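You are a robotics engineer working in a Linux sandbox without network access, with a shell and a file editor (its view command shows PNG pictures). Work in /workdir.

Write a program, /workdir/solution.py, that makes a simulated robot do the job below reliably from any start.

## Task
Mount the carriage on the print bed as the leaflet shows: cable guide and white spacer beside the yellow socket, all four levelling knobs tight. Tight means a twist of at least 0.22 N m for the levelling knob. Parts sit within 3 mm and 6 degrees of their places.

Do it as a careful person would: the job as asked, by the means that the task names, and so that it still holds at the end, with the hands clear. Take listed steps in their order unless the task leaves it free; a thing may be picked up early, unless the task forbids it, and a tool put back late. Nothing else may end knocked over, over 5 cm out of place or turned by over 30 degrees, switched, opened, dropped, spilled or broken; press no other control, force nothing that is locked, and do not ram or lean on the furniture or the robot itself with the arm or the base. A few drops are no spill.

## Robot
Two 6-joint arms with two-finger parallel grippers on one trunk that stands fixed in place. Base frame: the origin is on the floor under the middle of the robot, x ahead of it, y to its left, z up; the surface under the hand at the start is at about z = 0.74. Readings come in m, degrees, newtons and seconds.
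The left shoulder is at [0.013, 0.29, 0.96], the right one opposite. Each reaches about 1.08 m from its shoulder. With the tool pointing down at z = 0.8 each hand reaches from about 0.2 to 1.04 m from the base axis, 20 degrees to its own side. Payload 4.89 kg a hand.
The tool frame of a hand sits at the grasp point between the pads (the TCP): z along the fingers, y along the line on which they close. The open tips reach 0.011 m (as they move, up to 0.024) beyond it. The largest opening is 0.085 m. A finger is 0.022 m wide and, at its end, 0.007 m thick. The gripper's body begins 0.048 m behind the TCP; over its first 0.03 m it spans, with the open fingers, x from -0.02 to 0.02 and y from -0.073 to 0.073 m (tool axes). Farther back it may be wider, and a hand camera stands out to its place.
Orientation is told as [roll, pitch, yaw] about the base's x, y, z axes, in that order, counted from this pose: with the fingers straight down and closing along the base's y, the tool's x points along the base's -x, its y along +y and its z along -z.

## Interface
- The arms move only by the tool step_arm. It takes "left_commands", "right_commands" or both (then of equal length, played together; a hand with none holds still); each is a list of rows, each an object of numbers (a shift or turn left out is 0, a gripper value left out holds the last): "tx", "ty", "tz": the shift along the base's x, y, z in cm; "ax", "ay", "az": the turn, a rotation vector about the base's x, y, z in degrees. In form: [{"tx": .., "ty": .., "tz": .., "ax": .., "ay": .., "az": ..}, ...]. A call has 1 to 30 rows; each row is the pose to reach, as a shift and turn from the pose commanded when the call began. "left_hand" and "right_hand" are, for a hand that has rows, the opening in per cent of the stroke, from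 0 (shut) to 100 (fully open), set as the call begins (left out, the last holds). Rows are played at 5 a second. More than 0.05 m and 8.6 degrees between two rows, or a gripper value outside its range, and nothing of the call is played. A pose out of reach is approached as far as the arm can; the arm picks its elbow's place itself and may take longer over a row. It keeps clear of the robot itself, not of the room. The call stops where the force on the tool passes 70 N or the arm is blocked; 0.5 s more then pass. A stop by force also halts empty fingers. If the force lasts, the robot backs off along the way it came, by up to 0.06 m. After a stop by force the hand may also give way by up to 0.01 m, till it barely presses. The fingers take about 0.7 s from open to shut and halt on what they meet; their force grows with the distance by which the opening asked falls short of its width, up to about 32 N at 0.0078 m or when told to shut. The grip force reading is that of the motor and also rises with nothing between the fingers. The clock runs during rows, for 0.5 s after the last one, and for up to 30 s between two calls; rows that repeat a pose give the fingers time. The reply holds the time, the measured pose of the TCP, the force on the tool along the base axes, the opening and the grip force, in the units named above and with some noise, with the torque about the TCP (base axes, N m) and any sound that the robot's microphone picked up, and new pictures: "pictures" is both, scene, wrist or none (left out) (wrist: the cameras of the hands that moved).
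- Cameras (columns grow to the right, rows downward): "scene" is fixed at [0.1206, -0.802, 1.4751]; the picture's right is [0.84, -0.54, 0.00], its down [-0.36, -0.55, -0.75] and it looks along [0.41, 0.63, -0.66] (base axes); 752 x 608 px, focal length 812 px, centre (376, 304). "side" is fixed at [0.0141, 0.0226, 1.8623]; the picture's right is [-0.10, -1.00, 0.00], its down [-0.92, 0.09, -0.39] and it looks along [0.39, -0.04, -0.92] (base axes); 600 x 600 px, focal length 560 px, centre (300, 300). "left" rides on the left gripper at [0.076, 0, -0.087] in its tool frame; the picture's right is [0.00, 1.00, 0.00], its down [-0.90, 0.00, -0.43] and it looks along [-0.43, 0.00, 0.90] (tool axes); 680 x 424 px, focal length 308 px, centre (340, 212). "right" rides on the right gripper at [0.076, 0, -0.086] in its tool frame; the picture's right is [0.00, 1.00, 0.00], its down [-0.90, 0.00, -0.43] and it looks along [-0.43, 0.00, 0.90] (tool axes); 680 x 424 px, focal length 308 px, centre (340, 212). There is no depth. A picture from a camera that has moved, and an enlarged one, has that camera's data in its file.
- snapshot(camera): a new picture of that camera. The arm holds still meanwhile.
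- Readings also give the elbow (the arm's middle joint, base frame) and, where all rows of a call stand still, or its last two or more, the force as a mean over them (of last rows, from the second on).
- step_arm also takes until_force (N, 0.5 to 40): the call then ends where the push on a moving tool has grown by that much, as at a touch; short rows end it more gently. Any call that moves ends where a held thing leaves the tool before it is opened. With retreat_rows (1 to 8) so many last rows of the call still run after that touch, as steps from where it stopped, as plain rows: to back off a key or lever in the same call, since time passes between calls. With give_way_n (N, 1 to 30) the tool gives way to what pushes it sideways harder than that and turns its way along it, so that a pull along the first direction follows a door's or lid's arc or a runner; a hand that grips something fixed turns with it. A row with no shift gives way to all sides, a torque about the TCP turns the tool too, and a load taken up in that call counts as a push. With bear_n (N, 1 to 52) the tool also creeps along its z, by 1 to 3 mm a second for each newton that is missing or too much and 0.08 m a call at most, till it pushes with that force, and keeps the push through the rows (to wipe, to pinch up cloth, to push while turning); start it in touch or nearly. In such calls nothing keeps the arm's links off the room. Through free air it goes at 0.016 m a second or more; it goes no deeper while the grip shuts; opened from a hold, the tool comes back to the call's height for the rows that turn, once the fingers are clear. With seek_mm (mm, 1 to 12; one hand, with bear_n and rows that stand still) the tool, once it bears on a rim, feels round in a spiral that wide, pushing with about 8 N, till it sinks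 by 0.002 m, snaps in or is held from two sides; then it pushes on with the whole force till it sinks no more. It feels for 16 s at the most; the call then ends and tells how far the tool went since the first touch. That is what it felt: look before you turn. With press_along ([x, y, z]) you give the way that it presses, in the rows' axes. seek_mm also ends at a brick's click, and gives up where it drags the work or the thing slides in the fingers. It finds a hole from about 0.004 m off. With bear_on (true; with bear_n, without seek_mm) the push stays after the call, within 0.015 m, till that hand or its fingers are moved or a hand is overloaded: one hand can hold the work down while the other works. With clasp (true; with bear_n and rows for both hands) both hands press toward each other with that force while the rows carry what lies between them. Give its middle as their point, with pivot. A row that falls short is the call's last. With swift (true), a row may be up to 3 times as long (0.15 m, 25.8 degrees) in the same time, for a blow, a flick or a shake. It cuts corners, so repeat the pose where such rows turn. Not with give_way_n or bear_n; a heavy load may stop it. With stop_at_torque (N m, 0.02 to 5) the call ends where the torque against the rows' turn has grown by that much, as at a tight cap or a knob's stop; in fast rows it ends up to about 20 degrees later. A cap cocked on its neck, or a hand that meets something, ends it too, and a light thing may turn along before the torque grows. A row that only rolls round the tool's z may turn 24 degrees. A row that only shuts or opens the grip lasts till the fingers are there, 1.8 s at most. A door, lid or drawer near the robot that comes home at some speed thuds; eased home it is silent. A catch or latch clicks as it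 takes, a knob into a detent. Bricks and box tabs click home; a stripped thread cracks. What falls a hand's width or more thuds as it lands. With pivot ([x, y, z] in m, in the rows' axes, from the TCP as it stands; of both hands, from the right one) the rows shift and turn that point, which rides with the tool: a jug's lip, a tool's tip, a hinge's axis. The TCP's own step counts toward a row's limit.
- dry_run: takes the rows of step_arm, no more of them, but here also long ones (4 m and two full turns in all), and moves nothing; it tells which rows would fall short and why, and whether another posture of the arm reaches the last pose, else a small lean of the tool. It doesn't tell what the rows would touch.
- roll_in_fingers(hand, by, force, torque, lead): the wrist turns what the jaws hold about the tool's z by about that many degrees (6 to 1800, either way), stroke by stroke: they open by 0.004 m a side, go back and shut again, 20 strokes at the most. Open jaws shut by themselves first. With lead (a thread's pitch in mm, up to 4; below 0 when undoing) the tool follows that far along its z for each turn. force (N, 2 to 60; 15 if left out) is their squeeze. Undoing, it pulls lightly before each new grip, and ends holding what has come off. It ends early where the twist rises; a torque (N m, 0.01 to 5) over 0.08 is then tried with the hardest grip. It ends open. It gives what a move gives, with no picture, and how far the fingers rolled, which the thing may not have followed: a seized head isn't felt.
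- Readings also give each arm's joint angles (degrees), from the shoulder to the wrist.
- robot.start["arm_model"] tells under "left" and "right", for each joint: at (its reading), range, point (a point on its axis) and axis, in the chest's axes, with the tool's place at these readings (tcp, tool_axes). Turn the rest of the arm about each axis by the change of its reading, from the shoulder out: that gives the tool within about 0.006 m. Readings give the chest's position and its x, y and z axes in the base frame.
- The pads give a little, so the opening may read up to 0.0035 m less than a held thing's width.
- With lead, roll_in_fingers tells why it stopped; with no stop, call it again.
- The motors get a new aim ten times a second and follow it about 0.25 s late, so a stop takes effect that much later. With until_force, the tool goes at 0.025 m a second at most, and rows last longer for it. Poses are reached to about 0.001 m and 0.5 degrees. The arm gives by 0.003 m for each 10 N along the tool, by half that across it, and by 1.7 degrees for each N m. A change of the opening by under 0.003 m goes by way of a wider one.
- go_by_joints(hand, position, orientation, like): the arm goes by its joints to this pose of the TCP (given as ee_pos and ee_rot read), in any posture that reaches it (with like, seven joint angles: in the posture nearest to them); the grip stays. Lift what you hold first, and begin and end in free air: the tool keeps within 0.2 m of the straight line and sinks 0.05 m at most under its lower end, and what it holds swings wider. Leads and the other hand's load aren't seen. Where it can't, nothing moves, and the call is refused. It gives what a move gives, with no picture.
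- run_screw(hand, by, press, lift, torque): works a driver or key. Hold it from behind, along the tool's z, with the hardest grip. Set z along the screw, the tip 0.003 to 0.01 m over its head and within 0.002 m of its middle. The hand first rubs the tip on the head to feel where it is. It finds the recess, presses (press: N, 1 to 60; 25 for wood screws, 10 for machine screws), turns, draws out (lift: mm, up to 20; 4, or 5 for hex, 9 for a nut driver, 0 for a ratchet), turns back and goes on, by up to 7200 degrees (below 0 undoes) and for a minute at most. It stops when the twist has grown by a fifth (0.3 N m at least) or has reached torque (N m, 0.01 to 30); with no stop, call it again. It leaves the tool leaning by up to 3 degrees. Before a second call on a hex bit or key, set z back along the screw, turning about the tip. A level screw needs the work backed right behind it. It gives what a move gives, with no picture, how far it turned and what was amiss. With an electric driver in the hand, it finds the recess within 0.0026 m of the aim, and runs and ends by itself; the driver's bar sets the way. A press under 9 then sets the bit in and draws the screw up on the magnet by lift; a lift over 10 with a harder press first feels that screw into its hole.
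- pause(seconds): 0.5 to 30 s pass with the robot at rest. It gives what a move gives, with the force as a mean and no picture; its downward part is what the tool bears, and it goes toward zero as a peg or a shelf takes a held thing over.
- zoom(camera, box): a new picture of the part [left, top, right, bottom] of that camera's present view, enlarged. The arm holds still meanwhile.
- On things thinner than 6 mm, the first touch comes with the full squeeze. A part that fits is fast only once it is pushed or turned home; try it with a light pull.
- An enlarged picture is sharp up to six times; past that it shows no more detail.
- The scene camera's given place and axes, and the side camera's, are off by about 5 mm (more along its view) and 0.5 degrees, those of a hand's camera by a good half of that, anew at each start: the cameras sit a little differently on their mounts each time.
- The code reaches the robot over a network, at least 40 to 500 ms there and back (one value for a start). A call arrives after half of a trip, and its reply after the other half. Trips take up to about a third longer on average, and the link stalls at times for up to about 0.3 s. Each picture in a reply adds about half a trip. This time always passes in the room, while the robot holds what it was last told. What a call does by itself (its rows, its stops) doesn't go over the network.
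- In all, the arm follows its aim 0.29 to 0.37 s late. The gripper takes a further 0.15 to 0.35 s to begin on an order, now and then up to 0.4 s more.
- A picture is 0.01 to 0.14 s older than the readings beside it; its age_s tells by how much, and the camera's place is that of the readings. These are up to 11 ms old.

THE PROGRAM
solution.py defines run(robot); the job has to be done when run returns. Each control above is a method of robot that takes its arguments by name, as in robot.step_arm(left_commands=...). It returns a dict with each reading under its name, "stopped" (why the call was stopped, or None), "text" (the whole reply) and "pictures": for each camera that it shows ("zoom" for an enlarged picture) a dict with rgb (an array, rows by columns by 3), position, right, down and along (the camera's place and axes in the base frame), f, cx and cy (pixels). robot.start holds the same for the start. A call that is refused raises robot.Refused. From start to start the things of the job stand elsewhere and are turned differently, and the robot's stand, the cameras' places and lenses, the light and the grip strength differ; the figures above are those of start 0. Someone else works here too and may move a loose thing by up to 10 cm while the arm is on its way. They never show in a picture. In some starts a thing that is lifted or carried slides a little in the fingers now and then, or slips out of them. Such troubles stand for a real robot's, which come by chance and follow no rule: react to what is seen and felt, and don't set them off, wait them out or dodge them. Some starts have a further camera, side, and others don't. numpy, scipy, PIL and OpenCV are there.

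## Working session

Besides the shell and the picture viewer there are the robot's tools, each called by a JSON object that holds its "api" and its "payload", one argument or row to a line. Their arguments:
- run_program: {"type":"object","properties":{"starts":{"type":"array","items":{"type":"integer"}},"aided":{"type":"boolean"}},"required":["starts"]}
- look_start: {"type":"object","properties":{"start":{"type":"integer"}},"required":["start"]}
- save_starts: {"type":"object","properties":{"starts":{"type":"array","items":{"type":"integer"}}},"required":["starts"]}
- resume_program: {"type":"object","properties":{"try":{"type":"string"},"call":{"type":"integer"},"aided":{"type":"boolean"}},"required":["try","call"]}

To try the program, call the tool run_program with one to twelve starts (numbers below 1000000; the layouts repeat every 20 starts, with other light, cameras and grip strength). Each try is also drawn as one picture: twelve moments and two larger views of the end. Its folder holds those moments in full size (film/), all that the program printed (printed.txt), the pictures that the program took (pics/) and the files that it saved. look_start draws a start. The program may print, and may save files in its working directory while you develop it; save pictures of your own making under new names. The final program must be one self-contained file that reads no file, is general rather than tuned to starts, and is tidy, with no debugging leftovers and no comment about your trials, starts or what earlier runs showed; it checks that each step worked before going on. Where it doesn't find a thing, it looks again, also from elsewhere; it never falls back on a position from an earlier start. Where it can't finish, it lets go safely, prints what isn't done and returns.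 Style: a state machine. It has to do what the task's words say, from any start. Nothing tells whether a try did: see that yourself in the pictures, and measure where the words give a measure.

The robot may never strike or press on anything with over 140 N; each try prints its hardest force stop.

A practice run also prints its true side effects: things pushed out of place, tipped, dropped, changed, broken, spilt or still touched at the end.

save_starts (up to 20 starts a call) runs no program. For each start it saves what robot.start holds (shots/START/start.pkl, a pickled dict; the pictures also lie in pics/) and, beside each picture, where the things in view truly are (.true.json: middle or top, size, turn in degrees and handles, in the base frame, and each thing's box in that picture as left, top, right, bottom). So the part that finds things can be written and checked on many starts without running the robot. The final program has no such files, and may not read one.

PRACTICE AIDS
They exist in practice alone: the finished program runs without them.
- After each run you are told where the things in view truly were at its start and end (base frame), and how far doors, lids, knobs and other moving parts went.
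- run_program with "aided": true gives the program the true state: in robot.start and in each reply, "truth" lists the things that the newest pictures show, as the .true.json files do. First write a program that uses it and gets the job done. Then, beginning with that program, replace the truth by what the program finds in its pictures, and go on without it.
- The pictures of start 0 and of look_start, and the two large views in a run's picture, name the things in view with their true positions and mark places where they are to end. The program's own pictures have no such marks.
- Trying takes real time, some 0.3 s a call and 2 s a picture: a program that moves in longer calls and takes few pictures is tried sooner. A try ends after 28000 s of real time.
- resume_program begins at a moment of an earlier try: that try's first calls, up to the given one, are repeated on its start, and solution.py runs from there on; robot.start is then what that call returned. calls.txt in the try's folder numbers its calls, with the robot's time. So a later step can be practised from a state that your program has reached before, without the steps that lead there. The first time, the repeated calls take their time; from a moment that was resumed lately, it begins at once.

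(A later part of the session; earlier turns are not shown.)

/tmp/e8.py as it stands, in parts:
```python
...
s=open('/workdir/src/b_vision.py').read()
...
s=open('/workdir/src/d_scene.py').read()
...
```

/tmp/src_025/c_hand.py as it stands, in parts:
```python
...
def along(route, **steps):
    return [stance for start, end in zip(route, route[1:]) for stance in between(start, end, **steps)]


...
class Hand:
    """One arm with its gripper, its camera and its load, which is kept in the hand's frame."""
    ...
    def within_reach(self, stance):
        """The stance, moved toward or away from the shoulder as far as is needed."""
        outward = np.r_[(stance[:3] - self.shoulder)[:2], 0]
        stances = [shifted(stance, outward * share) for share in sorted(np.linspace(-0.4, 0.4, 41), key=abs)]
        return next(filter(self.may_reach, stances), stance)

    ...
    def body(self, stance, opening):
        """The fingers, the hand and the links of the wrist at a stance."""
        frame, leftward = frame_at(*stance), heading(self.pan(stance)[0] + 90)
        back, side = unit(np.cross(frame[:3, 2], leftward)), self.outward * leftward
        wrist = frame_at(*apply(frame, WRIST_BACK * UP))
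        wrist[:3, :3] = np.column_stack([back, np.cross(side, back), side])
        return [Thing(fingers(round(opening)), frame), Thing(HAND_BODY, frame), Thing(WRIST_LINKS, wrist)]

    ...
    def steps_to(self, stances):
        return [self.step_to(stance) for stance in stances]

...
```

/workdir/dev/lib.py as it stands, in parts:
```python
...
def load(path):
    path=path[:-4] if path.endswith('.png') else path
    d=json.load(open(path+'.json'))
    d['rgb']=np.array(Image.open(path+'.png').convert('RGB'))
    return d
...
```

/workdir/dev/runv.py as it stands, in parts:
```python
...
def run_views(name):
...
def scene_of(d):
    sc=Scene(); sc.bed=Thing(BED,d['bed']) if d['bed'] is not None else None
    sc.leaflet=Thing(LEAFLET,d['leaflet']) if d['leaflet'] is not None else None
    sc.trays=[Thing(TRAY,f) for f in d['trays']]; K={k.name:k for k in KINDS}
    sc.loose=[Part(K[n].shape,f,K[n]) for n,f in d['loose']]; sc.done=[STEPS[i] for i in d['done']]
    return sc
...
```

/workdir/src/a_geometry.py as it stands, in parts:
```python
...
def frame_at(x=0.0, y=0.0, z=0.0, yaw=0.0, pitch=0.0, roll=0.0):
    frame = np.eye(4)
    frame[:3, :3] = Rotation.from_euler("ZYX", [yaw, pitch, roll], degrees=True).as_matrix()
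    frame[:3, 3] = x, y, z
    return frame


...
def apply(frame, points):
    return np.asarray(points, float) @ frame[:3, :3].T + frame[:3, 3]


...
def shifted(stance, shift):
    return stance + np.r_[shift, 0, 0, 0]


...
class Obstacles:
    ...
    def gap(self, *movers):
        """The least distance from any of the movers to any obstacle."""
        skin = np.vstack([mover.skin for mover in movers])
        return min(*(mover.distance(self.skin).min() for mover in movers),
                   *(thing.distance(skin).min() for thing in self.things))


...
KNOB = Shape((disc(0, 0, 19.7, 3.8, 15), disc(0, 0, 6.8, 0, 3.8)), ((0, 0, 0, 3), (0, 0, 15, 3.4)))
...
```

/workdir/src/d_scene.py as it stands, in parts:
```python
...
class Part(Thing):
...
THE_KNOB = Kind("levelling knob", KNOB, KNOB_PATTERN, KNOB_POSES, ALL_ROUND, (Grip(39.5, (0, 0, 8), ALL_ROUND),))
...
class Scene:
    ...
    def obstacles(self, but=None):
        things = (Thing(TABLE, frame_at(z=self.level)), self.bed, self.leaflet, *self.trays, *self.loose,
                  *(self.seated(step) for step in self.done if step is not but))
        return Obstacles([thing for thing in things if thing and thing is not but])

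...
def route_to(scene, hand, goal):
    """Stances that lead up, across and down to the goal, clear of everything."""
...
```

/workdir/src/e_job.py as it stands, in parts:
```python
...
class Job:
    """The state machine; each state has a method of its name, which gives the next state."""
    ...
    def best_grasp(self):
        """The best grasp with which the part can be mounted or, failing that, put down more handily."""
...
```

{"api": "run_program", "payload": {
  "starts": [1,2,5,9,15],
  "aided": true
}}

```text
start 1: the program ran to its end; ended at 1519 s after 715 calls; force stops 0; side effects: none; picture: runs/027_start1/film.png
truly, at the start (base frame, m): heated print bed middle [0.412, 0.05, 0.761], turned 14.0 degrees; cable guide middle [0.351, -0.446, 0.747], turned -77.0 degrees; short spacer middle [0.451, -0.35, 0.751], turned -56.0 degrees; tall spacer middle [0.572, -0.149, 0.747], turned -88.0 degrees; tall spacer middle [0.481, -0.246, 0.753], turned 2.0 degrees; tall spacer middle [0.375, -0.374, 0.749], turned 115.0 degrees; bed carriage middle [0.428, 0.378, 0.755], turned -99.0 degrees; levelling knob middle [0.351, -0.162, 0.751], turned -90.0 degrees; levelling knob middle [0.353, -0.262, 0.751], turned -148.0 degrees; levelling knob middle [0.443, -0.146, 0.751], turned 151.0 degrees; levelling knob middle [0.426, -0.232, 0.751], turned -90.0 degrees; print bed leaflet middle [0.72, 0.041, 0.873], turned -87.0 degrees; print bed fittings tray middle [0.421, -0.237, 0.746], turned -90.0 degrees; print bed parts tray middle [0.428, 0.378, 0.746], turned -99.0 degrees
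truly, at the end (base frame, m): heated print bed middle [0.409, 0.049, 0.761], turned 14.0 degrees; cable guide middle [0.309, 0.119, 0.754], turned 13.0 degrees; short spacer middle [0.312, 0.108, 0.757], turned 149.0 degrees; tall spacer middle [0.506, -0.01, 0.756], turned -88.0 degrees; tall spacer middle [0.467, 0.146, 0.756], turned 1.0 degrees; tall spacer middle [0.349, -0.048, 0.756], turned 113.0 degrees; bed carriage middle [0.408, 0.049, 0.776], turned -166.0 degrees; levelling knob middle [0.312, 0.107, 0.776], turned -171.0 degrees; levelling knob middle [0.35, -0.048, 0.776], turned -26.0 degrees; levelling knob middle [0.506, -0.01, 0.776], turned 87.0 degrees; levelling knob middle [0.467, 0.146, 0.776], turned -149.0 degrees; print bed parts tray middle [0.427, 0.375, 0.746], turned -99.0 degrees
Trouble in CARRY: the part slipped out of the fingers
Trouble in LOOK_CLOSER: the cable guide is not where it was
Trouble in CARRY: the part slipped out of the fingers
Trouble in APPROACH: row 10 steps farther than a row can; nothing moved
The carriage is mounted and all four knobs are tight.

start 2: the program ran to its end; ended at 663 s after 369 calls; force stops 0; side effects: none; picture: runs/027_start2/film.png
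truly, at the start (base frame, m): heated print bed middle [0.635, 0.073, 0.761], turned -95.0 degrees; cable guide middle [0.709, -0.294, 0.751], turned -133.0 degrees; short spacer middle [0.684, -0.348, 0.747], turned 149.0 degrees; tall spacer middle [0.796, -0.095, 0.749], turned 127.0 degrees; tall spacer middle [0.734, -0.237, 0.753], turned -97.0 degrees; tall spacer middle [0.581, -0.287, 0.753], turned -88.0 degrees; bed carriage middle [0.653, 0.379, 0.755], turned -94.0 degrees; levelling knob middle [0.551, -0.139, 0.751], turned 151.0 degrees; levelling knob middle [0.548, -0.236, 0.751], turned 76.0 degrees; levelling knob middle [0.647, -0.12, 0.751], turned -79.0 degrees; levelling knob middle [0.61, -0.224, 0.751], turned 164.0 degrees; print bed fittings tray middle [0.648, -0.214, 0.746], turned -88.0 degrees; print bed parts tray middle [0.653, 0.379, 0.746], turned -94.0 degrees
truly, at the end (base frame, m): heated print bed middle [0.635, 0.073, 0.761], turned -95.0 degrees; cable guide middle [0.727, -0.028, 0.759], turned 13.0 degrees; short spacer middle [0.684, -0.348, 0.747], turned 149.0 degrees; tall spacer middle [0.796, -0.095, 0.749], turned 127.0 degrees; tall spacer middle [0.734, -0.237, 0.753], turned -97.0 degrees; tall spacer middle [0.581, -0.287, 0.753], turned -88.0 degrees; bed carriage middle [0.653, 0.379, 0.755], turned -94.0 degrees; levelling knob middle [0.551, -0.139, 0.751], turned 151.0 degrees; levelling knob middle [0.548, -0.236, 0.751], turned 76.0 degrees; levelling knob middle [0.647, -0.12, 0.751], turned -79.0 degrees; levelling knob middle [0.61, -0.224, 0.751], turned 164.0 degrees
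Trouble in CARRY: the part slipped out of the fingers
Trouble in APPROACH: there is no room to grip the cable guide
Trouble in APPROACH: the right hand finds no clear way
Trouble in APPROACH: the right hand finds no clear way
Trouble in APPROACH: the right hand finds no clear way
Trouble in GRASP: there is no room to grip the cable guide
Trouble in GRASP: there is no room to grip the cable guide
Trouble in APPROACH: there is no room to grip the cable guide
Trouble in APPROACH: there is no room to grip the cable guide
Not done: the cable guide at (-80, 80) mm on the bed is not mounted; the white spacer at (-80, 80) mm on the bed is not mounted; the orange spacer at (80, 80) mm on the bed is not mounted; the orange spacer at (-80, -80) mm on the bed is not mounted; the orange spacer at (80, -80) mm on the bed is not mounted; the carriage at (0, 0) mm on the bed is not mounted; the levelling knob at (-80, 80) mm on the bed is not mounted; the levelling knob at (80, -80) mm on the bed is not mounted; the levelling knob at (80, 80) mm on the bed is not mounted; the levelling knob at (-80, -80) mm on the bed is not mounted

start 5: the program ran to its end; ended at 1228 s after 632 calls; force stops 0; side effects: none; picture: runs/027_start5/film.png
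truly, at the start (base frame, m): heated print bed middle [0.634, 0.014, 0.761], turned -80.0 degrees; cable guide middle [0.685, -0.382, 0.751], turned -90.0 degrees; short spacer middle [0.639, -0.353, 0.751], turned 9.0 degrees; tall spacer middle [0.688, -0.146, 0.749], turned -136.0 degrees; tall spacer middle [0.698, -0.292, 0.753], turned -90.0 degrees; tall spacer middle [0.569, -0.404, 0.753], turned 65.0 degrees; bed carriage middle [0.63, 0.313, 0.755], turned -93.0 degrees; levelling knob middle [0.544, -0.212, 0.751], turned -110.0 degrees; levelling knob middle [0.512, -0.3, 0.751], turned 180.0 degrees; levelling knob middle [0.619, -0.236, 0.751], turned -90.0 degrees; levelling knob middle [0.618, -0.306, 0.751], turned -90.0 degrees; print bed parts tray middle [0.63, 0.313, 0.746], turned -93.0 degrees; print bed fittings tray middle [0.613, -0.311, 0.746], turned -90.0 degrees; print bed leaflet middle [0.891, 0.004, 0.873], turned -89.0 degrees
truly, at the end (base frame, m): heated print bed middle [0.632, 0.012, 0.761], turned -81.0 degrees; cable guide middle [0.71, 0.106, 0.754], turned -81.0 degrees; short spacer middle [0.699, 0.103, 0.757], turned 22.0 degrees; tall spacer middle [0.723, -0.054, 0.756], turned -143.0 degrees; tall spacer middle [0.54, 0.079, 0.756], turned -97.0 degrees; tall spacer middle [0.565, -0.079, 0.756], turned 61.0 degrees; bed carriage middle [0.631, 0.012, 0.776], turned -81.0 degrees; levelling knob middle [0.565, -0.079, 0.776], turned 159.0 degrees; levelling knob middle [0.541, 0.079, 0.776], turned 124.0 degrees; levelling knob middle [0.699, 0.104, 0.776], turned -135.0 degrees; levelling knob middle [0.723, -0.055, 0.776], turned 132.0 degrees
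Trouble in CARRY: the part slipped out of the fingers
Trouble in CARRY: the part slipped out of the fingers
The carriage is mounted and all four knobs are tight.

start 9: the program ran to its end; ended at 1094 s after 551 calls; force stops 0; side effects: none; picture: runs/027_start9/film.png
truly, at the start (base frame, m): heated print bed middle [0.394, 0.135, 0.761], turned -95.0 degrees; cable guide middle [0.517, -0.24, 0.751], turned 85.0 degrees; short spacer middle [0.506, -0.313, 0.747], turned -89.0 degrees; tall spacer middle [0.574, -0.086, 0.749], turned 99.0 degrees; tall spacer middle [0.503, -0.138, 0.753], turned 113.0 degrees; tall spacer middle [0.392, -0.248, 0.753], turned -125.0 degrees; bed carriage middle [0.389, 0.412, 0.755], turned -91.0 degrees; levelling knob middle [0.321, -0.077, 0.751], turned 82.0 degrees; levelling knob middle [0.351, -0.132, 0.751], turned -90.0 degrees; levelling knob middle [0.483, -0.062, 0.751], turned -44.0 degrees; levelling knob middle [0.413, -0.149, 0.751], turned -163.0 degrees; print bed leaflet middle [0.707, 0.262, 0.873], turned -76.0 degrees; print bed fittings tray middle [0.421, -0.137, 0.746], turned -90.0 degrees; print bed parts tray middle [0.389, 0.412, 0.746], turned -91.0 degrees
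truly, at the end (base frame, m): heated print bed middle [0.392, 0.132, 0.761], turned -96.0 degrees; cable guide middle [0.492, 0.202, 0.754], turned -93.0 degrees; short spacer middle [0.48, 0.203, 0.757], turned -95.0 degrees; tall spacer middle [0.464, 0.044, 0.756], turned 96.0 degrees; tall spacer middle [0.321, 0.219, 0.756], turned 107.0 degrees; tall spacer middle [0.304, 0.06, 0.756], turned -129.0 degrees; bed carriage middle [0.392, 0.131, 0.776], turned -96.0 degrees; levelling knob middle [0.305, 0.06, 0.776], turned -4.0 degrees; levelling knob middle [0.321, 0.219, 0.776], turned -159.0 degrees; levelling knob middle [0.48, 0.203, 0.776], turned -98.0 degrees; levelling knob middle [0.464, 0.044, 0.776], turned 85.0 degrees; print bed parts tray middle [0.389, 0.412, 0.746], turned -91.0 degrees
Trouble in CARRY: the part slipped out of the fingers
The carriage is mounted and all four knobs are tight.

start 15: the program ran to its end; ended at 1401 s after 576 calls; force stops 0; side effects: none; picture: runs/027_start15/film.png
truly, at the start (base frame, m): heated print bed middle [0.382, 0.1, 0.761], turned 82.0 degrees; cable guide middle [0.552, -0.336, 0.747], turned 45.0 degrees; short spacer middle [0.423, -0.294, 0.751], turned 166.0 degrees; tall spacer middle [0.485, -0.107, 0.753], turned -34.0 degrees; tall spacer middle [0.441, -0.237, 0.753], turned -38.0 degrees; tall spacer middle [0.452, -0.39, 0.749], turned -146.0 degrees; bed carriage middle [0.363, 0.421, 0.755], turned -95.0 degrees; levelling knob middle [0.271, -0.092, 0.751], turned -30.0 degrees; levelling knob middle [0.301, -0.182, 0.751], turned -90.0 degrees; levelling knob middle [0.409, -0.087, 0.751], turned -104.0 degrees; levelling knob middle [0.378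, -0.241, 0.751], turned 49.0 degrees; print bed leaflet middle [0.666, 0.026, 0.873], turned -103.0 degrees; print bed fittings tray middle [0.371, -0.187, 0.746], turned -90.0 degrees; print bed parts tray middle [0.363, 0.421, 0.746], turned -95.0 degrees
truly, at the end (base frame, m): heated print bed middle [0.383, 0.097, 0.761], turned 82.0 degrees; cable guide middle [0.28, 0.032, 0.754], turned 81.0 degrees; short spacer middle [0.292, 0.029, 0.757], turned 106.0 degrees; tall spacer middle [0.315, 0.188, 0.756], turned -23.0 degrees; tall spacer middle [0.451, 0.007, 0.756], turned -30.0 degrees; tall spacer middle [0.473, 0.165, 0.756], turned -137.0 degrees; bed carriage middle [0.383, 0.097, 0.776], turned -98.0 degrees; levelling knob middle [0.292, 0.03, 0.776], turned -120.0 degrees; levelling knob middle [0.315, 0.188, 0.776], turned -136.0 degrees; levelling knob middle [0.473, 0.165, 0.776], turned 169.0 degrees; levelling knob middle [0.45, 0.007, 0.776], turned 44.0 degrees; print bed parts tray middle [0.363, 0.421, 0.746], turned -95.0 degrees
Trouble in CARRY: the part slipped out of the fingers
Trouble in LOOK_CLOSER: the orange spacer is not where it was
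Trouble in CARRY: the part slipped out of the fingers
The carriage is mounted and all four knobs are tight.
```

```bash
cd /workdir; ls runs | tail -6; grep -n -B14 -A2 "steps farther" runs/027_start1/log.txt | cut -c1-200; echo; grep -n -E "DROP|closer|still there|Trouble|seen cable|\] grasp|set down|shut|STATE (REGRIP|INSERT|LOOK)| dry " runs/027_start2/log.txt | cut -c1-200 | head -50
```

```text
026_start7
027_start1
027_start15
027_start2
027_start5
027_start9
601-[1140] grasp [ 333.52 -201.85  769.25    0.     35.     -0.  ] 47.5
602-[1174] PIC 116 right [ 330.9 -201.5  790.7    0.    35.1    0. ] 47.2
603-[1174] still there [-0.61 -0.1   0.  ] 0.4
604-[1176] settle 1 0.57
605-[1180] shut 39.6 [ 0.18 -0.05 -0.25  0.    0.1   0.  ] 38.0
606-[1180] STATE CARRY the levelling knob at (-80, -80) mm on the bed
607-[1180] STATE REGRIP the levelling knob at (-80, -80) mm on the bed
608-[1192]    >> the right forearm leant on something, up to 80 N | hardest press of base, trunk or arm so far: 79 N | stops so far: 1 | stopped in row 9 (right hand): the arm was blocked (forearm on 
609-[1192] set down [426.2 362.5 804.5  81.6 -55.8  -1.1] [428.14 373.46 791.73  43.16  88.99 -37.53]
610-[1194]    >> hardest press of base, trunk or arm so far: 79 N | stops so far: 1
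611-[1194] STATE CHOOSE the levelling knob at (-80, -80) mm on the bed
612-[1194] STATE APPROACH the levelling knob at (-80, -80) mm on the bed
613-[1199]    >> hardest press of base, trunk or arm so far: 79 N | stops so far: 1
614-[1202]    >> hardest press of base, trunk or arm so far: 79 N | stops so far: 1
615:[1202] Trouble in APPROACH: row 10 steps farther than a row can; nothing moved
616-[1202] STATE RECOVER the levelling knob at (-80, -80) mm on the bed
617-[1205]    >> hardest press of base, trunk or arm so far: 79 N | stops so far: 1

40:[52]    seen cable guide [ 701.27 -286.49  751.43] -134 0 0.39
54:[52]    seen cable guide [ 701.22 -286.29  751.43] -133 0 0.36
64:[80]    seen cable guide [ 701.36 -286.6   751.43] -133 0 0.43
68:[80] grasp [ 718.94 -302.94  772.26  -42.92    0.      0.  ] 32.0
70:[86] still there [ 0.12 -0.11  0.  ] 0.42
72:[91] shut 23.8 [-0.74  0.04  0.34  0.02  0.4  -0.1 ] 26.6
74:[95] DROP the cable guide at (-80, 80) mm on the bed 8 15 [731.6 -80.5 824.2 -23.8   0.    0. ]
75:[99] Trouble in CARRY: the part slipped out of the fingers
122:[121]    seen cable guide [718.94 -20.16 758.93] -130 90 0.25
129:[121]    dry [ 750.2   -20.45  777.75 -130.35  -30.      0.  ] (row 3: joint 3 at its end (1 is at the shoulder); short by 0.005 m and 1.0 degrees; another posture of the ar
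130:[121]    dry [ 750.2   -20.45  777.75 -130.35  -30.      0.  ] (row 4: joint 3 at its end (1 is at the shoulder); short by 0.008 m and 3.0 degrees; another posture of the ar
131:[121]    dry [ 750.2   -20.45  777.75 -130.35  -30.      0.  ] (row 5: joint 3 at its end (1 is at the shoulder); short by 0.007 m and 0.0 degrees; another posture of the ar
132:[121]    dry [ 750.2   -20.45  777.75 -130.35  -30.      0.  ] (row 4: joint 3 at its end (1 is at the shoulder); short by 0.007 m and 3.0 degrees; another posture of the ar
133:[121]    dry [ 750.2   -20.45  777.75 -130.35  -30.      0.  ] (row 5: joint 3 at its end (1 is at the shoulder); short by 0.006 m and 0.0 degrees; another posture of the ar
134:[121]    dry [ 750.2   -20.45  777.75 -130.35  -30.      0.  ] (row 4: joint 3 at its end (1 is at the shoulder); short by 0.008 m and 3.0 degrees; another posture of the ar
135:[121]    dry [ 750.2   -20.45  777.75 -130.35  -30.      0.  ] (row 5: joint 3 at its end (1 is at the shoulder); short by 0.01 m and 0.0 degrees; another posture of the arm
136:[121]    dry [ 750.2   -20.45  777.75 -130.35  -30.      0.  ] (row 4: joint 3 at its end (1 is at the shoulder); short by 0.038 m and 15.0 degrees; another posture of the a
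137:[121]    dry [ 750.2   -20.45  777.75 -130.35  -30.      0.  ] (row 5: joint 3 at its end (1 is at the shoulder); short by 0.012 m and 0.0 degrees; another posture of the ar
138:[121]    dry [ 750.2   -20.45  777.75 -130.35  -30.      0.  ] (row 3: joint 3 at its end (1 is at the shoulder); short by 0.005 m and 1.0 degrees; another posture of the ar
139:[121]    dry [ 750.2   -20.45  777.75 -130.35  -30.      0.  ] (row 4: joint 3 at its end (1 is at the shoulder); short by 0.008 m and 3.0 degrees; another posture of the ar
140:[121]    dry [ 750.2   -20.45  777.75 -130.35  -30.      0.  ] (row 5: joint 3 at its end (1 is at the shoulder); short by 0.007 m and 0.0 degrees; another posture of the ar
141:[121]    dry [ 750.2   -20.45  777.75 -130.35  -30.      0.  ] (row 4: joint 3 at its end (1 is at the shoulder); short by 0.007 m and 3.0 degrees; another posture of the ar
142:[121]    dry [ 750.2   -20.45  777.75 -130.35  -30.      0.  ] (row 5: joint 3 at its end (1 is at the shoulder); short by 0.006 m and 0.0 degrees; another posture of the ar
143:[121]    dry [ 750.2   -20.45  777.75 -130.35  -30.      0.  ] (row 4: joint 3 at its end (1 is at the shoulder); short by 0.008 m and 3.0 degrees; another posture of the ar
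144:[121]    dry [ 750.2   -20.45  777.75 -130.35  -30.      0.  ] (row 5: joint 3 at its end (1 is at the shoulder); short by 0.01 m and 0.0 degrees; another posture of the arm
145:[121]    dry [ 750.2   -20.45  777.75 -130.35  -30.      0.  ] (row 4: joint 3 at its end (1 is at the shoulder); short by 0.038 m and 15.0 degrees; another posture of the a
146:[121]    dry [ 750.2   -20.45  777.75 -130.35  -30.      0.  ] (row 5: joint 3 at its end (1 is at the shoulder); short by 0.012 m and 0.0 degrees; another posture of the ar
147:[121]    dry [ 750.2   -20.45  777.75 -130.35  -30.      0.  ] (row 3: joint 3 at its end (1 is at the shoulder); short by 0.005 m and 1.0 degrees; another posture of the ar
148:[121]    dry [ 750.2   -20.45  777.75 -130.35  -30.      0.  ] (row 4: joint 3 at its end (1 is at the shoulder); short by 0.008 m and 3.0 degrees; another posture of the ar
149:[121]    dry [ 750.2   -20.45  777.75 -130.35  -30.      0.  ] (row 5: joint 3 at its end (1 is at the shoulder); short by 0.007 m and 0.0 degrees; another posture of the ar
150:[121]    dry [ 750.2   -20.45  777.75 -130.35  -30.      0.  ] (row 4: joint 3 at its end (1 is at the shoulder); short by 0.007 m and 3.0 degrees; another posture of the ar
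151:[121]    dry [ 750.2   -20.45  777.75 -130.35  -30.      0.  ] (row 5: joint 3 at its end (1 is at the shoulder); short by 0.006 m and 0.0 degrees; another posture of the ar
152:[121]    dry [ 750.2   -20.45  777.75 -130.35  -30.      0.  ] (row 4: joint 3 at its end (1 is at the shoulder); short by 0.008 m and 3.0 degrees; another posture of the ar
153:[121]    dry [ 750.2   -20.45  777.75 -130.35  -30.      0.  ] (row 5: joint 3 at its end (1 is at the shoulder); short by 0.01 m and 0.0 degrees; another posture of the arm
154:[121]    dry [ 750.2   -20.45  777.75 -130.35  -30.      0.  ] (row 4: joint 3 at its end (1 is at the shoulder); short by 0.038 m and 15.0 degrees; another posture of the a
155:[121]    dry [ 750.2   -20.45  777.75 -130.35  -30.      0.  ] (row 5: joint 3 at its end (1 is at the shoulder); short by 0.012 m and 0.0 degrees; another posture of the ar
156:[121] Trouble in APPROACH: there is no room to grip the cable guide
203:[187]    seen cable guide [719.2  -20.13 758.93] -131 90 0.25
210:[187]    dry [ 750.45  -20.84  777.75 -131.13  -30.      0.  ] (row 3: joint 3 at its end (1 is at the shoulder); short by 0.004 m and 1.0 degrees; another posture of the ar
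211:[187]    dry [ 750.45  -20.84  777.75 -131.13  -30.      0.  ] (row 5: joint 3 at its end (1 is at the shoulder); short by 0.006 m and 0.0 degrees; another posture of the ar
212:[187]    dry [ 750.45  -20.84  777.75 -131.13  -30.      0.  ] (row 5: joint 3 at its end (1 is at the shoulder); short by 0.005 m and 0.0 degrees; another posture of the ar
213:[187]    dry [ 750.45  -20.84  777.75 -131.13  -30.      0.  ] (row 4: joint 3 at its end (1 is at the shoulder); short by 0.007 m and 3.0 degrees; another posture of the ar
214:[187]    dry [ 750.45  -20.84  777.75 -131.13  -30.      0.  ] (row 5: joint 3 at its end (1 is at the shoulder); short by 0.005 m and 0.0 degrees; another posture of the ar
215:[187]    dry [ 750.45  -20.84  777.75 -131.13  -30.      0.  ] (row 4: joint 3 at its end (1 is at the shoulder); short by 0.007 m and 3.0 degrees; another posture of the ar
216:[187]    dry [ 750.45  -20.84  777.75 -131.13  -30.      0.  ] (row 5: joint 3 at its end (1 is at the shoulder); short by 0.008 m and 0.0 degrees; another posture of the ar
217:[187]    dry [ 750.45  -20.84  777.75 -131.13  -30.      0.  ] (row 4: joint 3 at its end (1 is at the shoulder); short by 0.013 m and 6.0 degrees; another posture of the ar
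219:[187]    dry [ 736.86  -12.94  855.69 -131.13  -30.      0.  ] (row 3: joint 3 at its end (1 is at the shoulder); short by 0.003 m and 1.0 degrees; no clear posture reaches 
220:[187]    dry [ 736.86  -12.94  855.69 -131.13  -30.      0.  ] (row 4: joint 3 at its end (1 is at the shoulder); short by 0.01 m and 4.0 degrees; no clear posture reaches t
221:[187]    dry [ 736.86  -12.94  855.69 -131.13  -30.      0.  ] (row 5: joint 3 at its end (1 is at the shoulder); short by 0.006 m and 0.0 degrees; no clear posture reaches 
222:[187]    dry [ 736.86  -12.94  855.69 -131.13  -30.      0.  ] (row 4: joint 3 at its end (1 is at the shoulder); short by 0.007 m and 3.0 degrees; no clear posture reaches 
```

```bash
cd /workdir; grep -l "steps farther" runs/*/log.txt runs/*/printed.txt; grep -n -E "DROP|closer|still there|Trouble" runs/027_start1/log.txt runs/027_start15/log.txt | cut -c1-200 | head -50
```

```text
runs/027_start1/log.txt
runs/027_start1/printed.txt
runs/027_start1/log.txt:65:[83] still there [ 0.02 -0.09  0.  ] 0.46
runs/027_start1/log.txt:69:[96] DROP the cable guide at (-80, 80) mm on the bed 12 18 [325.9 -58.6 825.2  73.6   0.3  -0.1]
runs/027_start1/log.txt:70:[99] Trouble in CARRY: the part slipped out of the fingers
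runs/027_start1/log.txt:133:[155] still there [0.81 0.03 0.  ] 0.01
runs/027_start1/log.txt:136:[155] closer [295.51 -90.37 744.14   2.92   8.81  14.03] True 0.19
runs/027_start1/log.txt:137:[155] Trouble in LOOK_CLOSER: the cable guide is not where it was
runs/027_start1/log.txt:195:[216] still there [0.14 0.81 0.  ] 0.47
runs/027_start1/log.txt:217:[250] still there [ 0.06 -0.47  0.  ] 0.44
runs/027_start1/log.txt:247:[300] still there [-0.12 -0.36  0.  ] 0.45
runs/027_start1/log.txt:276:[342] still there [-0.15  0.11  0.  ] 0.46
runs/027_start1/log.txt:303:[390] still there [-0.   -1.31  0.  ] 0.41
runs/027_start1/log.txt:329:[441] still there [ 0.21 -0.13  0.  ] 0.45
runs/027_start1/log.txt:377:[544] still there [ 0.26 -0.04  0.  ] 0.44
runs/027_start1/log.txt:410:[597] still there [0.   0.11 0.  ] 0.42
runs/027_start1/log.txt:465:[770] still there [-0.1   0.06  0.  ] 0.43
runs/027_start1/log.txt:516:[941] still there [-0.13  0.11  0.  ] 0.42
runs/027_start1/log.txt:564:[1099] still there [ 0.34 -0.24  0.  ] 0.42
runs/027_start1/log.txt:568:[1109] DROP the levelling knob at (-80, -80) mm on the bed 6 9 [ 347.  -116.1  821.8   -0.4    0.1    0.3]
runs/027_start1/log.txt:569:[1112] Trouble in CARRY: the part slipped out of the fingers
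runs/027_start1/log.txt:603:[1174] still there [-0.61 -0.1   0.  ] 0.4
runs/027_start1/log.txt:615:[1202] Trouble in APPROACH: row 10 steps farther than a row can; nothing moved
runs/027_start1/log.txt:681:[1306] still there [-0.55  0.42  0.  ] 0.42
runs/027_start1/log.txt:710:[1350] still there [-0.14  0.02  0.  ] 0.25
runs/027_start15/log.txt:63:[96] still there [-0.37  0.06  0.  ] 0.41
runs/027_start15/log.txt:92:[147] still there [-0.28  0.7   0.  ] 0.44
runs/027_start15/log.txt:96:[159] DROP the white spacer at (-80, 80) mm on the bed 6 16 [ 382.7 -191.5  823.3   59.8    0.     0. ]
runs/027_start15/log.txt:97:[163] Trouble in CARRY: the part slipped out of the fingers
runs/027_start15/log.txt:154:[216] still there [0.25 0.1  0.  ] 0.32
runs/027_start15/log.txt:181:[264] still there [-1.61 -0.52  0.  ] -0.01
runs/027_start15/log.txt:184:[264] closer [ 483.22 -114.02  745.25   -2.65   29.06   -6.37] True 0.09
runs/027_start15/log.txt:185:[264] Trouble in LOOK_CLOSER: the orange spacer is not where it was
runs/027_start15/log.txt:240:[323] still there [0.16 0.29 0.  ] 0.42
runs/027_start15/log.txt:267:[370] still there [-0.15  0.22  0.  ] 0.44
runs/027_start15/log.txt:292:[419] still there [-0.   -0.21  0.  ] 0.42
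runs/027_start15/log.txt:339:[532] still there [-0.17  0.28  0.  ] 0.42
runs/027_start15/log.txt:366:[636] still there [ 0.37 -0.25  0.  ] 0.39
runs/027_start15/log.txt:370:[648] DROP the levelling knob at (-80, 80) mm on the bed 6 7 [295.5  30.5 825.1 -22.9   9.9   0. ]
runs/027_start15/log.txt:371:[652] Trouble in CARRY: the part slipped out of the fingers
runs/027_start15/log.txt:435:[838] still there [-0.11  0.34  0.  ] 0.38
runs/027_start15/log.txt:483:[1022] still there [0.47 0.09 0.  ] 0.45
runs/027_start15/log.txt:534:[1210] still there [0.51 0.   0.  ] 0.44
```

```bash
cd /workdir; grep -c -E "leant|hardest press" runs/*/log.txt | grep -v ':0'; ls runs/027_start1 runs/027_start1/film | head -30; grep -n -i -E "leant|blocked" runs/027_start1/calls.txt | cut -c1-700; sed -n '590,601p;618,625p;670,716p' runs/027_start1/log.txt | grep -v "hardest press" | cut -c1-190
```

```text
runs/020_start4/log.txt:14
runs/021_start16/log.txt:229
runs/027_start1/log.txt:80
runs/027_start1:
calls.txt
film
film.png
log.txt
pics
printed.txt
solution.py
views.pkl

runs/027_start1/film:
00_0s.png
01_43s.png
02_98s.png
03_163s.png
04_237s.png
05_332s.png
06_515s.png
07_716s.png
08_931s.png
09_1094s.png
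10_1303s.png
11_1519s.png
[1133]    seen levelling knob [ 320.69 -201.99  750.56] 0 0 0.45
[1133]    trays [array([ 421.86, -236.41,  739.06,   -0.15]), array([428.44, 379.44, 739.14,  80.94])]
[1133]    poses levelling knob [0.48 0.41]
[1133]    seen levelling knob [ 320.95 -201.82  750.56] 0 0 0.48
[1133] STATE CHOOSE the levelling knob at (-80, -80) mm on the bed
[1133] STATE APPROACH the levelling knob at (-80, -80) mm on the bed
[1140] PIC 115 right [ 322.7 -203.   859.7    0.2   -0.1    0.1] 47.2
[1140]    trays [array([ 419.87, -236.97,  739.06,   -0.34]), array([428.44, 379.44, 739.14,  80.94])]
[1140]    poses levelling knob [0.39 0.45]
[1140]    seen levelling knob [ 320.78 -201.85  750.56] 180 180 0.45
[1140] STATE GRASP the levelling knob at (-80, -80) mm on the bed
[1140] grasp [ 333.52 -201.85  769.25    0.     35.     -0.  ] 47.5
[1205] STATE FIND_BED the levelling knob at (-80, -80) mm on the bed
[1212] PIC 117 right [ 503.2  -97.5 1130.2    0.1   20.     0. ] 85.3
[1212] bed pattern [406.11  55.7  746.14  14.08   0.     0.  ] 0.94
[1212] STATE FIND_LEAFLET the levelling knob at (-80, -80) mm on the bed
[1215] PIC 118 right [ 443.4   23.  1101.1    0.   -11.8    0.1] 85.3
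[1272] PIC 129 left [438.1 418.  860.    0.    0.1  -0.1] 47.8
[1272]    trays [array([428.65, 379.  , 739.06,  80.46]), array([ 420.97, -240.09,  739.06,   -0.28])]
[1272]    poses levelling knob [0.4  0.46]
[1272]    seen levelling knob [440.48 418.   750.56] 180 180 0.46
[1272] STATE GRASP the levelling knob at (-80, -80) mm on the bed
[1272] grasp [453.22 418.   769.25   0.    35.    -0.  ] 47.5
[1306] PIC 130 left [454.6 418.  791.5   0.   35.   -0.2] 47.8
[1306] still there [-0.55  0.42  0.  ] 0.42
[1308] settle 1 0.8
[1312] shut 40.1 [ 0.78 -1.   -0.45  0.1   0.1   0.  ] 38.0
[1312] STATE CARRY the levelling knob at (-80, -80) mm on the bed
[1312] STATE REGRIP the levelling knob at (-80, -80) mm on the bed
[1325] set down [ 424.3 -221.8  778.5  -90.2  -54.9   -0.2] [ 424.2  -232.52  764.96  138.67   89.85 -130.96]
[1327] STATE CHOOSE the levelling knob at (-80, -80) mm on the bed
[1327] STATE APPROACH the levelling knob at (-80, -80) mm on the bed
[1342] PIC 131 right [ 421.9 -304.5  852.1   89.6  -35.1    0.3] 47.1
[1342]    trays [array([429.7 , 379.22, 739.06,  80.73]), array([ 422.55, -232.37,  739.06,   -0.11])]
[1342]    poses levelling knob [0.13 0.08]
[1342]    leaning levelling knob [ 422.32 -230.83  747.9     0.01    0.17    6.85] 0.13 0.36
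[1342]    leaning levelling knob [ 421.95 -235.43  750.86    0.03    0.76    4.4 ] 0.13 0.37
[1342]    leaning levelling knob [ 422.1  -237.92  752.41   -0.01   -0.26    3.27] 0.13 0.34
[1342]    seen levelling knob [ 422.12 -239.    764.94] 138 90 0.57
[1342] STATE GRASP the levelling knob at (-80, -80) mm on the bed
[1342] grasp [ 421.86 -252.24  779.14   88.68  -35.      0.14] 47.5
[1350] PIC 132 right [ 424.1 -252.5  801.4   88.7  -34.9    0. ] 47.1
[1350] still there [-0.14  0.02  0.  ] 0.25
[1353] settle 2 0.43
[1358] shut 39.1 [-1.16 -0.36 -1.24 -0.28 -0.2   0.36] 37.6
```

View /workdir/runs/027_start1/film.png

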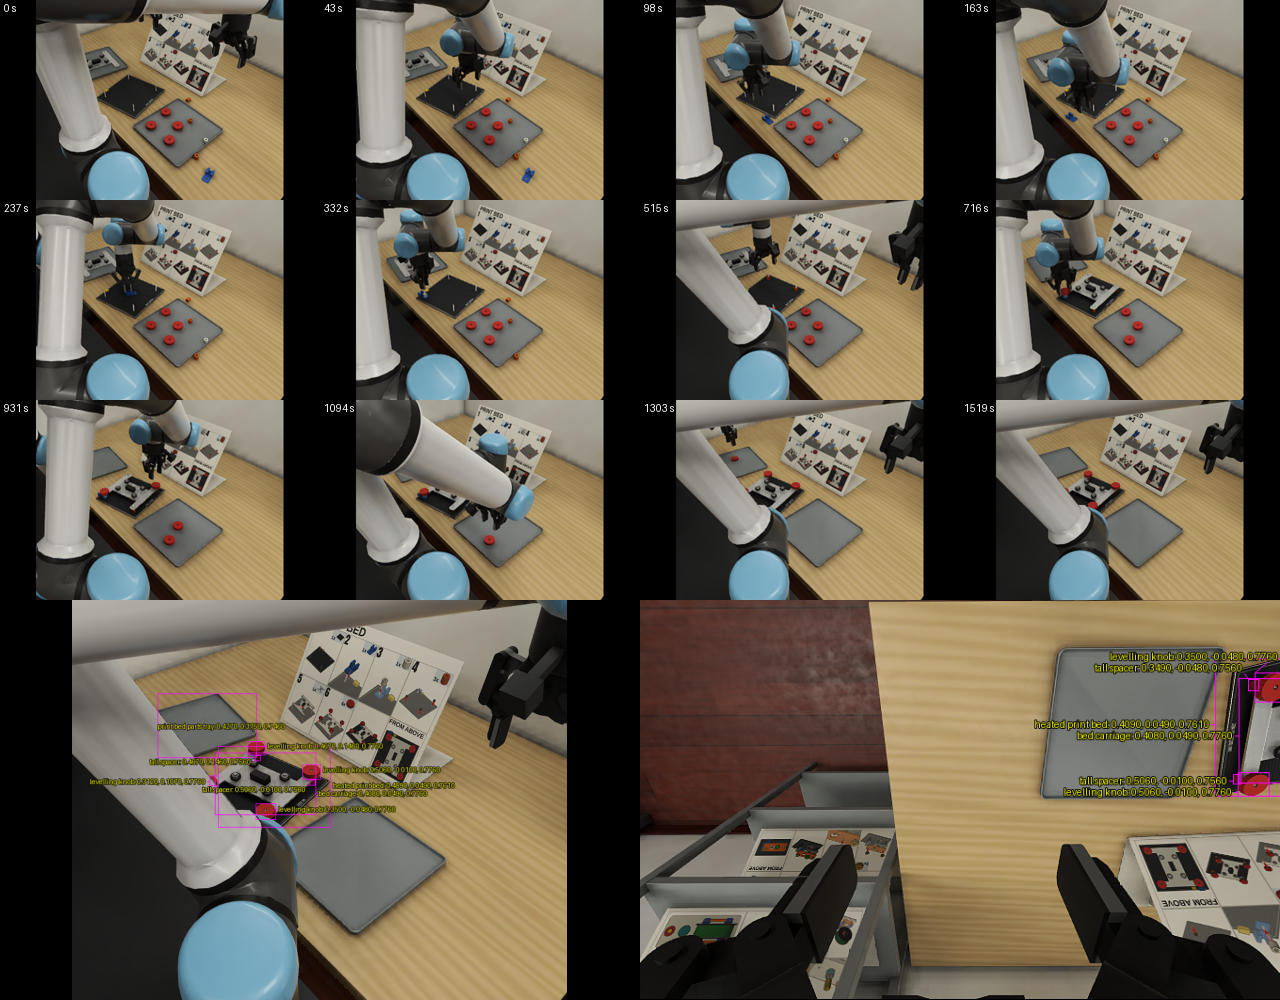

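```bash
cd /workdir; for f in 020_start4 021_start16 027_start1; do echo == $f; grep -n -m3 -B3 -E "leant|hardest press" runs/$f/log.txt | cut -c1-330 | head -12; done; tail -3 runs/027_start1/calls.txt | cut -c1-300; awk '$0 ~ /^ *5[5-7][0-9]/' runs/027_start1/calls.txt | cut -c1-160 | head -5; python - <<'E'
import pickle,numpy as np
np.set_printoptions(precision=3,suppress=True,linewidth=200)
S=pickle.load(open('/workdir/shots/1/start.pkl','rb'))
for k,v in S['arm_model']['right'].items(): print(k,np.array(v))
print(S['right_elbow'],S['right_joint angles'],S['chest position'])
E
```

```text
== 020_start4
1-[0] STATE RISE the cable guide at (-80, 80) mm on the bed
2-[4] STATE FIND_BED the cable guide at (-80, 80) mm on the bed
3:[10]    >> the left forearm leant on something, up to 50 N | stops so far: 1 | stopped in row 20 (left hand): the arm was blocked (forearm on something outside)
--
5-[10] STATE RECOVER the cable guide at (-80, 80) mm on the bed
6-[12]    >> stops so far: 1
7-[12] STATE FIND_BED the cable guide at (-80, 80) mm on the bed
8:[14]    >> the left forearm leant on something, up to 51 N | stops so far: 2 | stopped in row 4 (left hand): the arm was blocked (forearm on something outside)
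9-[14] Trouble in FIND_BED: the left hand was stopped on its way
10-[14] STATE RECOVER the cable guide at (-80, 80) mm on the bed
11:[15]    >> the left forearm leant on something, up to 17 N | stops so far: 2
== 021_start16
278-[375] settle 1 0.56
279-[377]    >> stopped in row 5 (right hand): touch
280-[377] insert [706.13 186.01 773.02 152.05  64.79   0.1 ] 21.8 6 left 25.38 of 30.7 off [-0.34 -0.07 31.35] [-1.  -0.4 -0.4]
281:[382]    >> the right forearm leant on something, up to 81 N | hardest press of base, trunk or arm so far: 81 N | stops so far: 1 | stopped in row 3 (right hand): the arm was blocked (forearm on something outside); the commanded pose is now t
282-[382] seek [-1.33 -2.81 17.98 -2.05  0.01 -2.1 ]
283:[384]    >> the right forearm leant on something, up to 63 N | hardest press of base, trunk or arm so far: 81 N | stops so far: 1
284-[384] push [-0.53 -1.61 10.18 -3.55  0.21 -3.5 ]
285-[384] STATE CARRY the white spacer at (-80, 80) mm on the bed
286-[384] viewpoints [42, 33, 22, 44, 7, 54]
287:[389]    >> the right forearm leant on something, up to 64 N | hardest press of base, trunk or arm so far: 81 N | stops so far: 1
== 027_start1
605-[1180] shut 39.6 [ 0.18 -0.05 -0.25  0.    0.1   0.  ] 38.0
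606-[1180] STATE CARRY the levelling knob at (-80, -80) mm on the bed
607-[1180] STATE REGRIP the levelling knob at (-80, -80) mm on the bed
608:[1192]    >> the right forearm leant on something, up to 80 N | hardest press of base, trunk or arm so far: 79 N | stops so far: 1 | stopped in row 9 (right hand): the arm was blocked (forearm on something outside); the commanded pose is now t
609-[1192] set down [426.2 362.5 804.5  81.6 -55.8  -1.1] [428.14 373.46 791.73  43.16  88.99 -37.53]
610:[1194]    >> hardest press of base, trunk or arm so far: 79 N | stops so far: 1
611-[1194] STATE CHOOSE the levelling knob at (-80, -80) mm on the bed
612-[1194] STATE APPROACH the levelling knob at (-80, -80) mm on the bed
613:[1199]    >> hardest press of base, trunk or arm so far: 79 N | stops so far: 1
712 1513.8 s step_arm
713 1514.4 s dry_run
714 1519.0 s step_arm
550 1122.2 s snapshot
551 1122.9 s dry_run
552 1125.1 s step_arm
553 1125.3 s zoom
554 1125.7 s zoom
at [ -4.27  -2.06   0.   105.81 103.76  90.    -4.27]
range [[-170.  170.]
 [ -95.  112.]
 [   0.    0.]
 [   2.  164.]
 [ -66.  273.]
 [-170.  170.]
 [-175.  175.]]
point [[ 0.06  -0.42   0.   ]
 [ 0.07  -0.282  0.   ]
 [ 0.07  -0.282  0.   ]
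 [ 0.045 -0.412  0.425]
 [ 0.425 -0.44   0.332]
 [ 0.434 -0.314  0.332]
 [ 0.534 -0.321  0.232]]
axis [[ 0.     0.     1.   ]
 [ 0.074  0.997  0.   ]
 [ 0.     0.     0.   ]
 [ 0.074  0.997  0.   ]
 [-0.074 -0.997  0.   ]
 [-0.997  0.074  0.   ]
 [ 0.     0.    -1.   ]]
slides [False False False False False False False]
tcp [ 0.534 -0.321  0.089]
tool_axes [[-1.  0.  0.]
 [ 0.  1.  0.]
 [ 0.  0. -1.]]
[0.0432, -0.4107, 1.385] [-4.3, -2.1, 0.0, 105.8, 103.8, 90.0, -4.3] [-0.0001, -0.0001, 0.96]
```

```bash
cd /workdir; ls shots | tr '\n' ' '; cat > /tmp/t12.py <<'E'
from runv import *
import re
class Fake:
    def __init__(s,n): s.start=pickle.load(open(f'/workdir/shots/{n}/start.pkl','rb'))
    def dry_run(s,**k): return {'text':''}
def trace(h): pass
def log(*a): pass
R=run_views('027_start1'); d=R[116]; sc=scene_of(d); sc.loose=[]
F=Fake(1); h=Hand(F,'right')
for z in (804.5,795,787.5,778.5,775):
    st=np.array([424.5,366,z,81.6,-55,0]); b=h.body(st,47)
    print(z,[round(sc.obstacles().gap(x),1) for x in b], apply(b[2].frame,[100,0,133]))
def metrics(h,route):
    sts=along([h.stance,*route])+[route[-1]]*2; s0=h.stance.copy()
    for first in range(0,len(sts),20):
        steps=np.array([np.zeros(6)]+h.steps_to(sts[first:first+20]))
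        rv=norm(np.diff(steps[:,3:],axis=0),axis=1); r=Rotation.from_rotvec(steps[:,3:],degrees=True); tr=np.degrees((r[1:]*r[:-1].inv()).magnitude())
        print('  chunk',first,'rotvec',rv.max().round(2),np.argmax(rv>8.6)+1,'true',tr.max().round(2),np.argmax(tr>8.6)+1,'shift',norm(np.diff(steps[:,:3],axis=0),axis=1).max().round(1))
        h.stance=sts[first:first+20][-1]; h.frame=frame_at(*h.stance)
knob=Part(KNOB,frame_at(428.14,373.46,791.73,43.16,88.99,-37.53),THE_KNOB); sc.loose=[knob]
h.stance=np.array([426.2,362.5,804.5,81.6,-55.8,-1.1]); h.frame=frame_at(*h.stance); h.width=47
route=route_to(sc,h,np.r_[h.shoulder[:2]+[330,90*h.outward],sc.level+410,0,0,0]); print(np.array(route)); metrics(h,route)
J=Job(F); J.scene=sc; J.part=knob; J.tight=[s for s in sc.done if s.kind is THE_KNOB]; l=J.hand=J.left
l.stance=np.r_[l.shoulder[:2]+[330,90],sc.level+410,0,0,0]; l.frame=frame_at(*l.stance)
p=J.best_grasp(); route=route_to(sc,l,l.within_reach(shifted(p.stance,90*frame_at(*p.stance)[:3,2]))); print(np.array(route)); metrics(l,route)
# clearance of the wrist links in the ordinary runs
gaps=[]
for f in sorted(glob.glob('/workdir/runs/02[2-4]_start*/log.txt')):
    name=f.split('/')[-2]; R=run_views(name); F=Fake(int(name.split('start')[1])%20); H={s:Hand(F,s) for s in ('left','right')}; n=None
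    for line in open(f):
        if m:=re.match(r'\[\d+\] PIC (\d+)',line): n=int(m[1])
        if m:=re.match(r'\[\d+\] (grasp|insert|sweep|set down) \[(.*?)\]',line):
            st=np.array(m[2].split(),float); s=scene_of(R[n])
            gaps.append((round(s.obstacles().gap(H[R[n]['side']].body(st,30)[2]),1),name,m[1],st.round()))
gaps.sort(key=lambda g:g[0]); print(len(gaps)); [print(g) for g in gaps[:10]]
E
dev/py /tmp/t12.py
```

```text
0 1 10 11 12 13 14 15 16 17 18 19 2 3 4 5 6 7 8 9 Traceback (most recent call last):
  File "/tmp/t12.py", line 9, in <module>
    F=Fake(1); h=Hand(F,'right')
                 ~~~~^^^^^^^^^^^
  File "/workdir/src/c_hand.py", line 41, in __init__
    self.note(start)
    ~~~~~~~~~^^^^^^^
  File "/workdir/src/c_hand.py", line 57, in note
    trace(self)  #D
    ^^^^^
NameError: name 'trace' is not defined. Did you forget to import 'trace'?
```

```bash
cd /workdir; sed -i 's/^def trace(h): pass$/import lib; lib.trace=lambda h: None; lib.log=lambda *a: None/' /tmp/t12.py; dev/py /tmp/t12.py
```

```text
804.5 [np.float64(40.2), np.float64(11.6), np.float64(20.6)] [454.05  34.05 866.67]
795 [np.float64(30.7), np.float64(6.7), np.float64(11.1)] [454.05  34.05 857.17]
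787.5 [np.float64(23.2), np.float64(2.2), np.float64(3.6)] [454.05  34.05 849.67]
778.5 [np.float64(14.2), np.float64(-6.1), np.float64(-5.4)] [454.05  34.05 840.67]
775 [np.float64(10.7), np.float64(-9.6), np.float64(-8.9)] [454.05  34.05 837.17]
[[ 426.2   362.5   843.11   81.6   -55.8    -1.1 ]
 [ 389.9  -510.1  1149.06    0.      0.      0.  ]
 [ 389.9  -510.1  1149.06    0.      0.      0.  ]]
  chunk 0 rotvec 4.14 1 true 4.11 1 shift 38.6
  chunk 20 rotvec 4.12 1 true 4.12 1 shift 38.6
[[ 389.9   509.9  1149.06    0.      0.      0.  ]
 [ 416.75  448.75  876.52   69.8    33.53  -18.84]
 [ 416.75  448.75  876.52   69.8    33.53  -18.84]]
  chunk 0 rotvec 8.84 9 true 8.8 9 shift 28.1
840
(np.float64(5.4), '023_start30', 'insert', array([486., 147., 779.,   2.,  20.,  -0.]))
(np.float64(6.8), '024_start110', 'insert', array([483., 140., 776., -27.,  24.,   0.]))
(np.float64(32.8), '022_start21', 'insert', array([520., -28., 773., -61.,  55.,  -0.]))
(np.float64(34.3), '023_start41', 'insert', array([519., -24., 772., -60.,  55.,   0.]))
(np.float64(37.4), '024_start112', 'insert', array([558.,  -5., 771.,   5.,  55.,  -0.]))
(np.float64(40.7), '023_start32', 'insert', array([557.,  -5., 771.,   6.,  56.,   0.]))
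(np.float64(56.7), '024_start110', 'grasp', array([ 564., -212.,  768.,   -0.,    0.,    0.]))
(np.float64(57.8), '023_start30', 'grasp', array([ 564., -211.,  768.,   -0.,    0.,    0.]))
(np.float64(58.1), '024_start107', 'grasp', array([ 649., -136.,  769.,   60.,  -10.,    0.]))
(np.float64(60.5), '023_start27', 'grasp', array([ 649., -136.,  769.,   60.,  -10.,    0.]))
```

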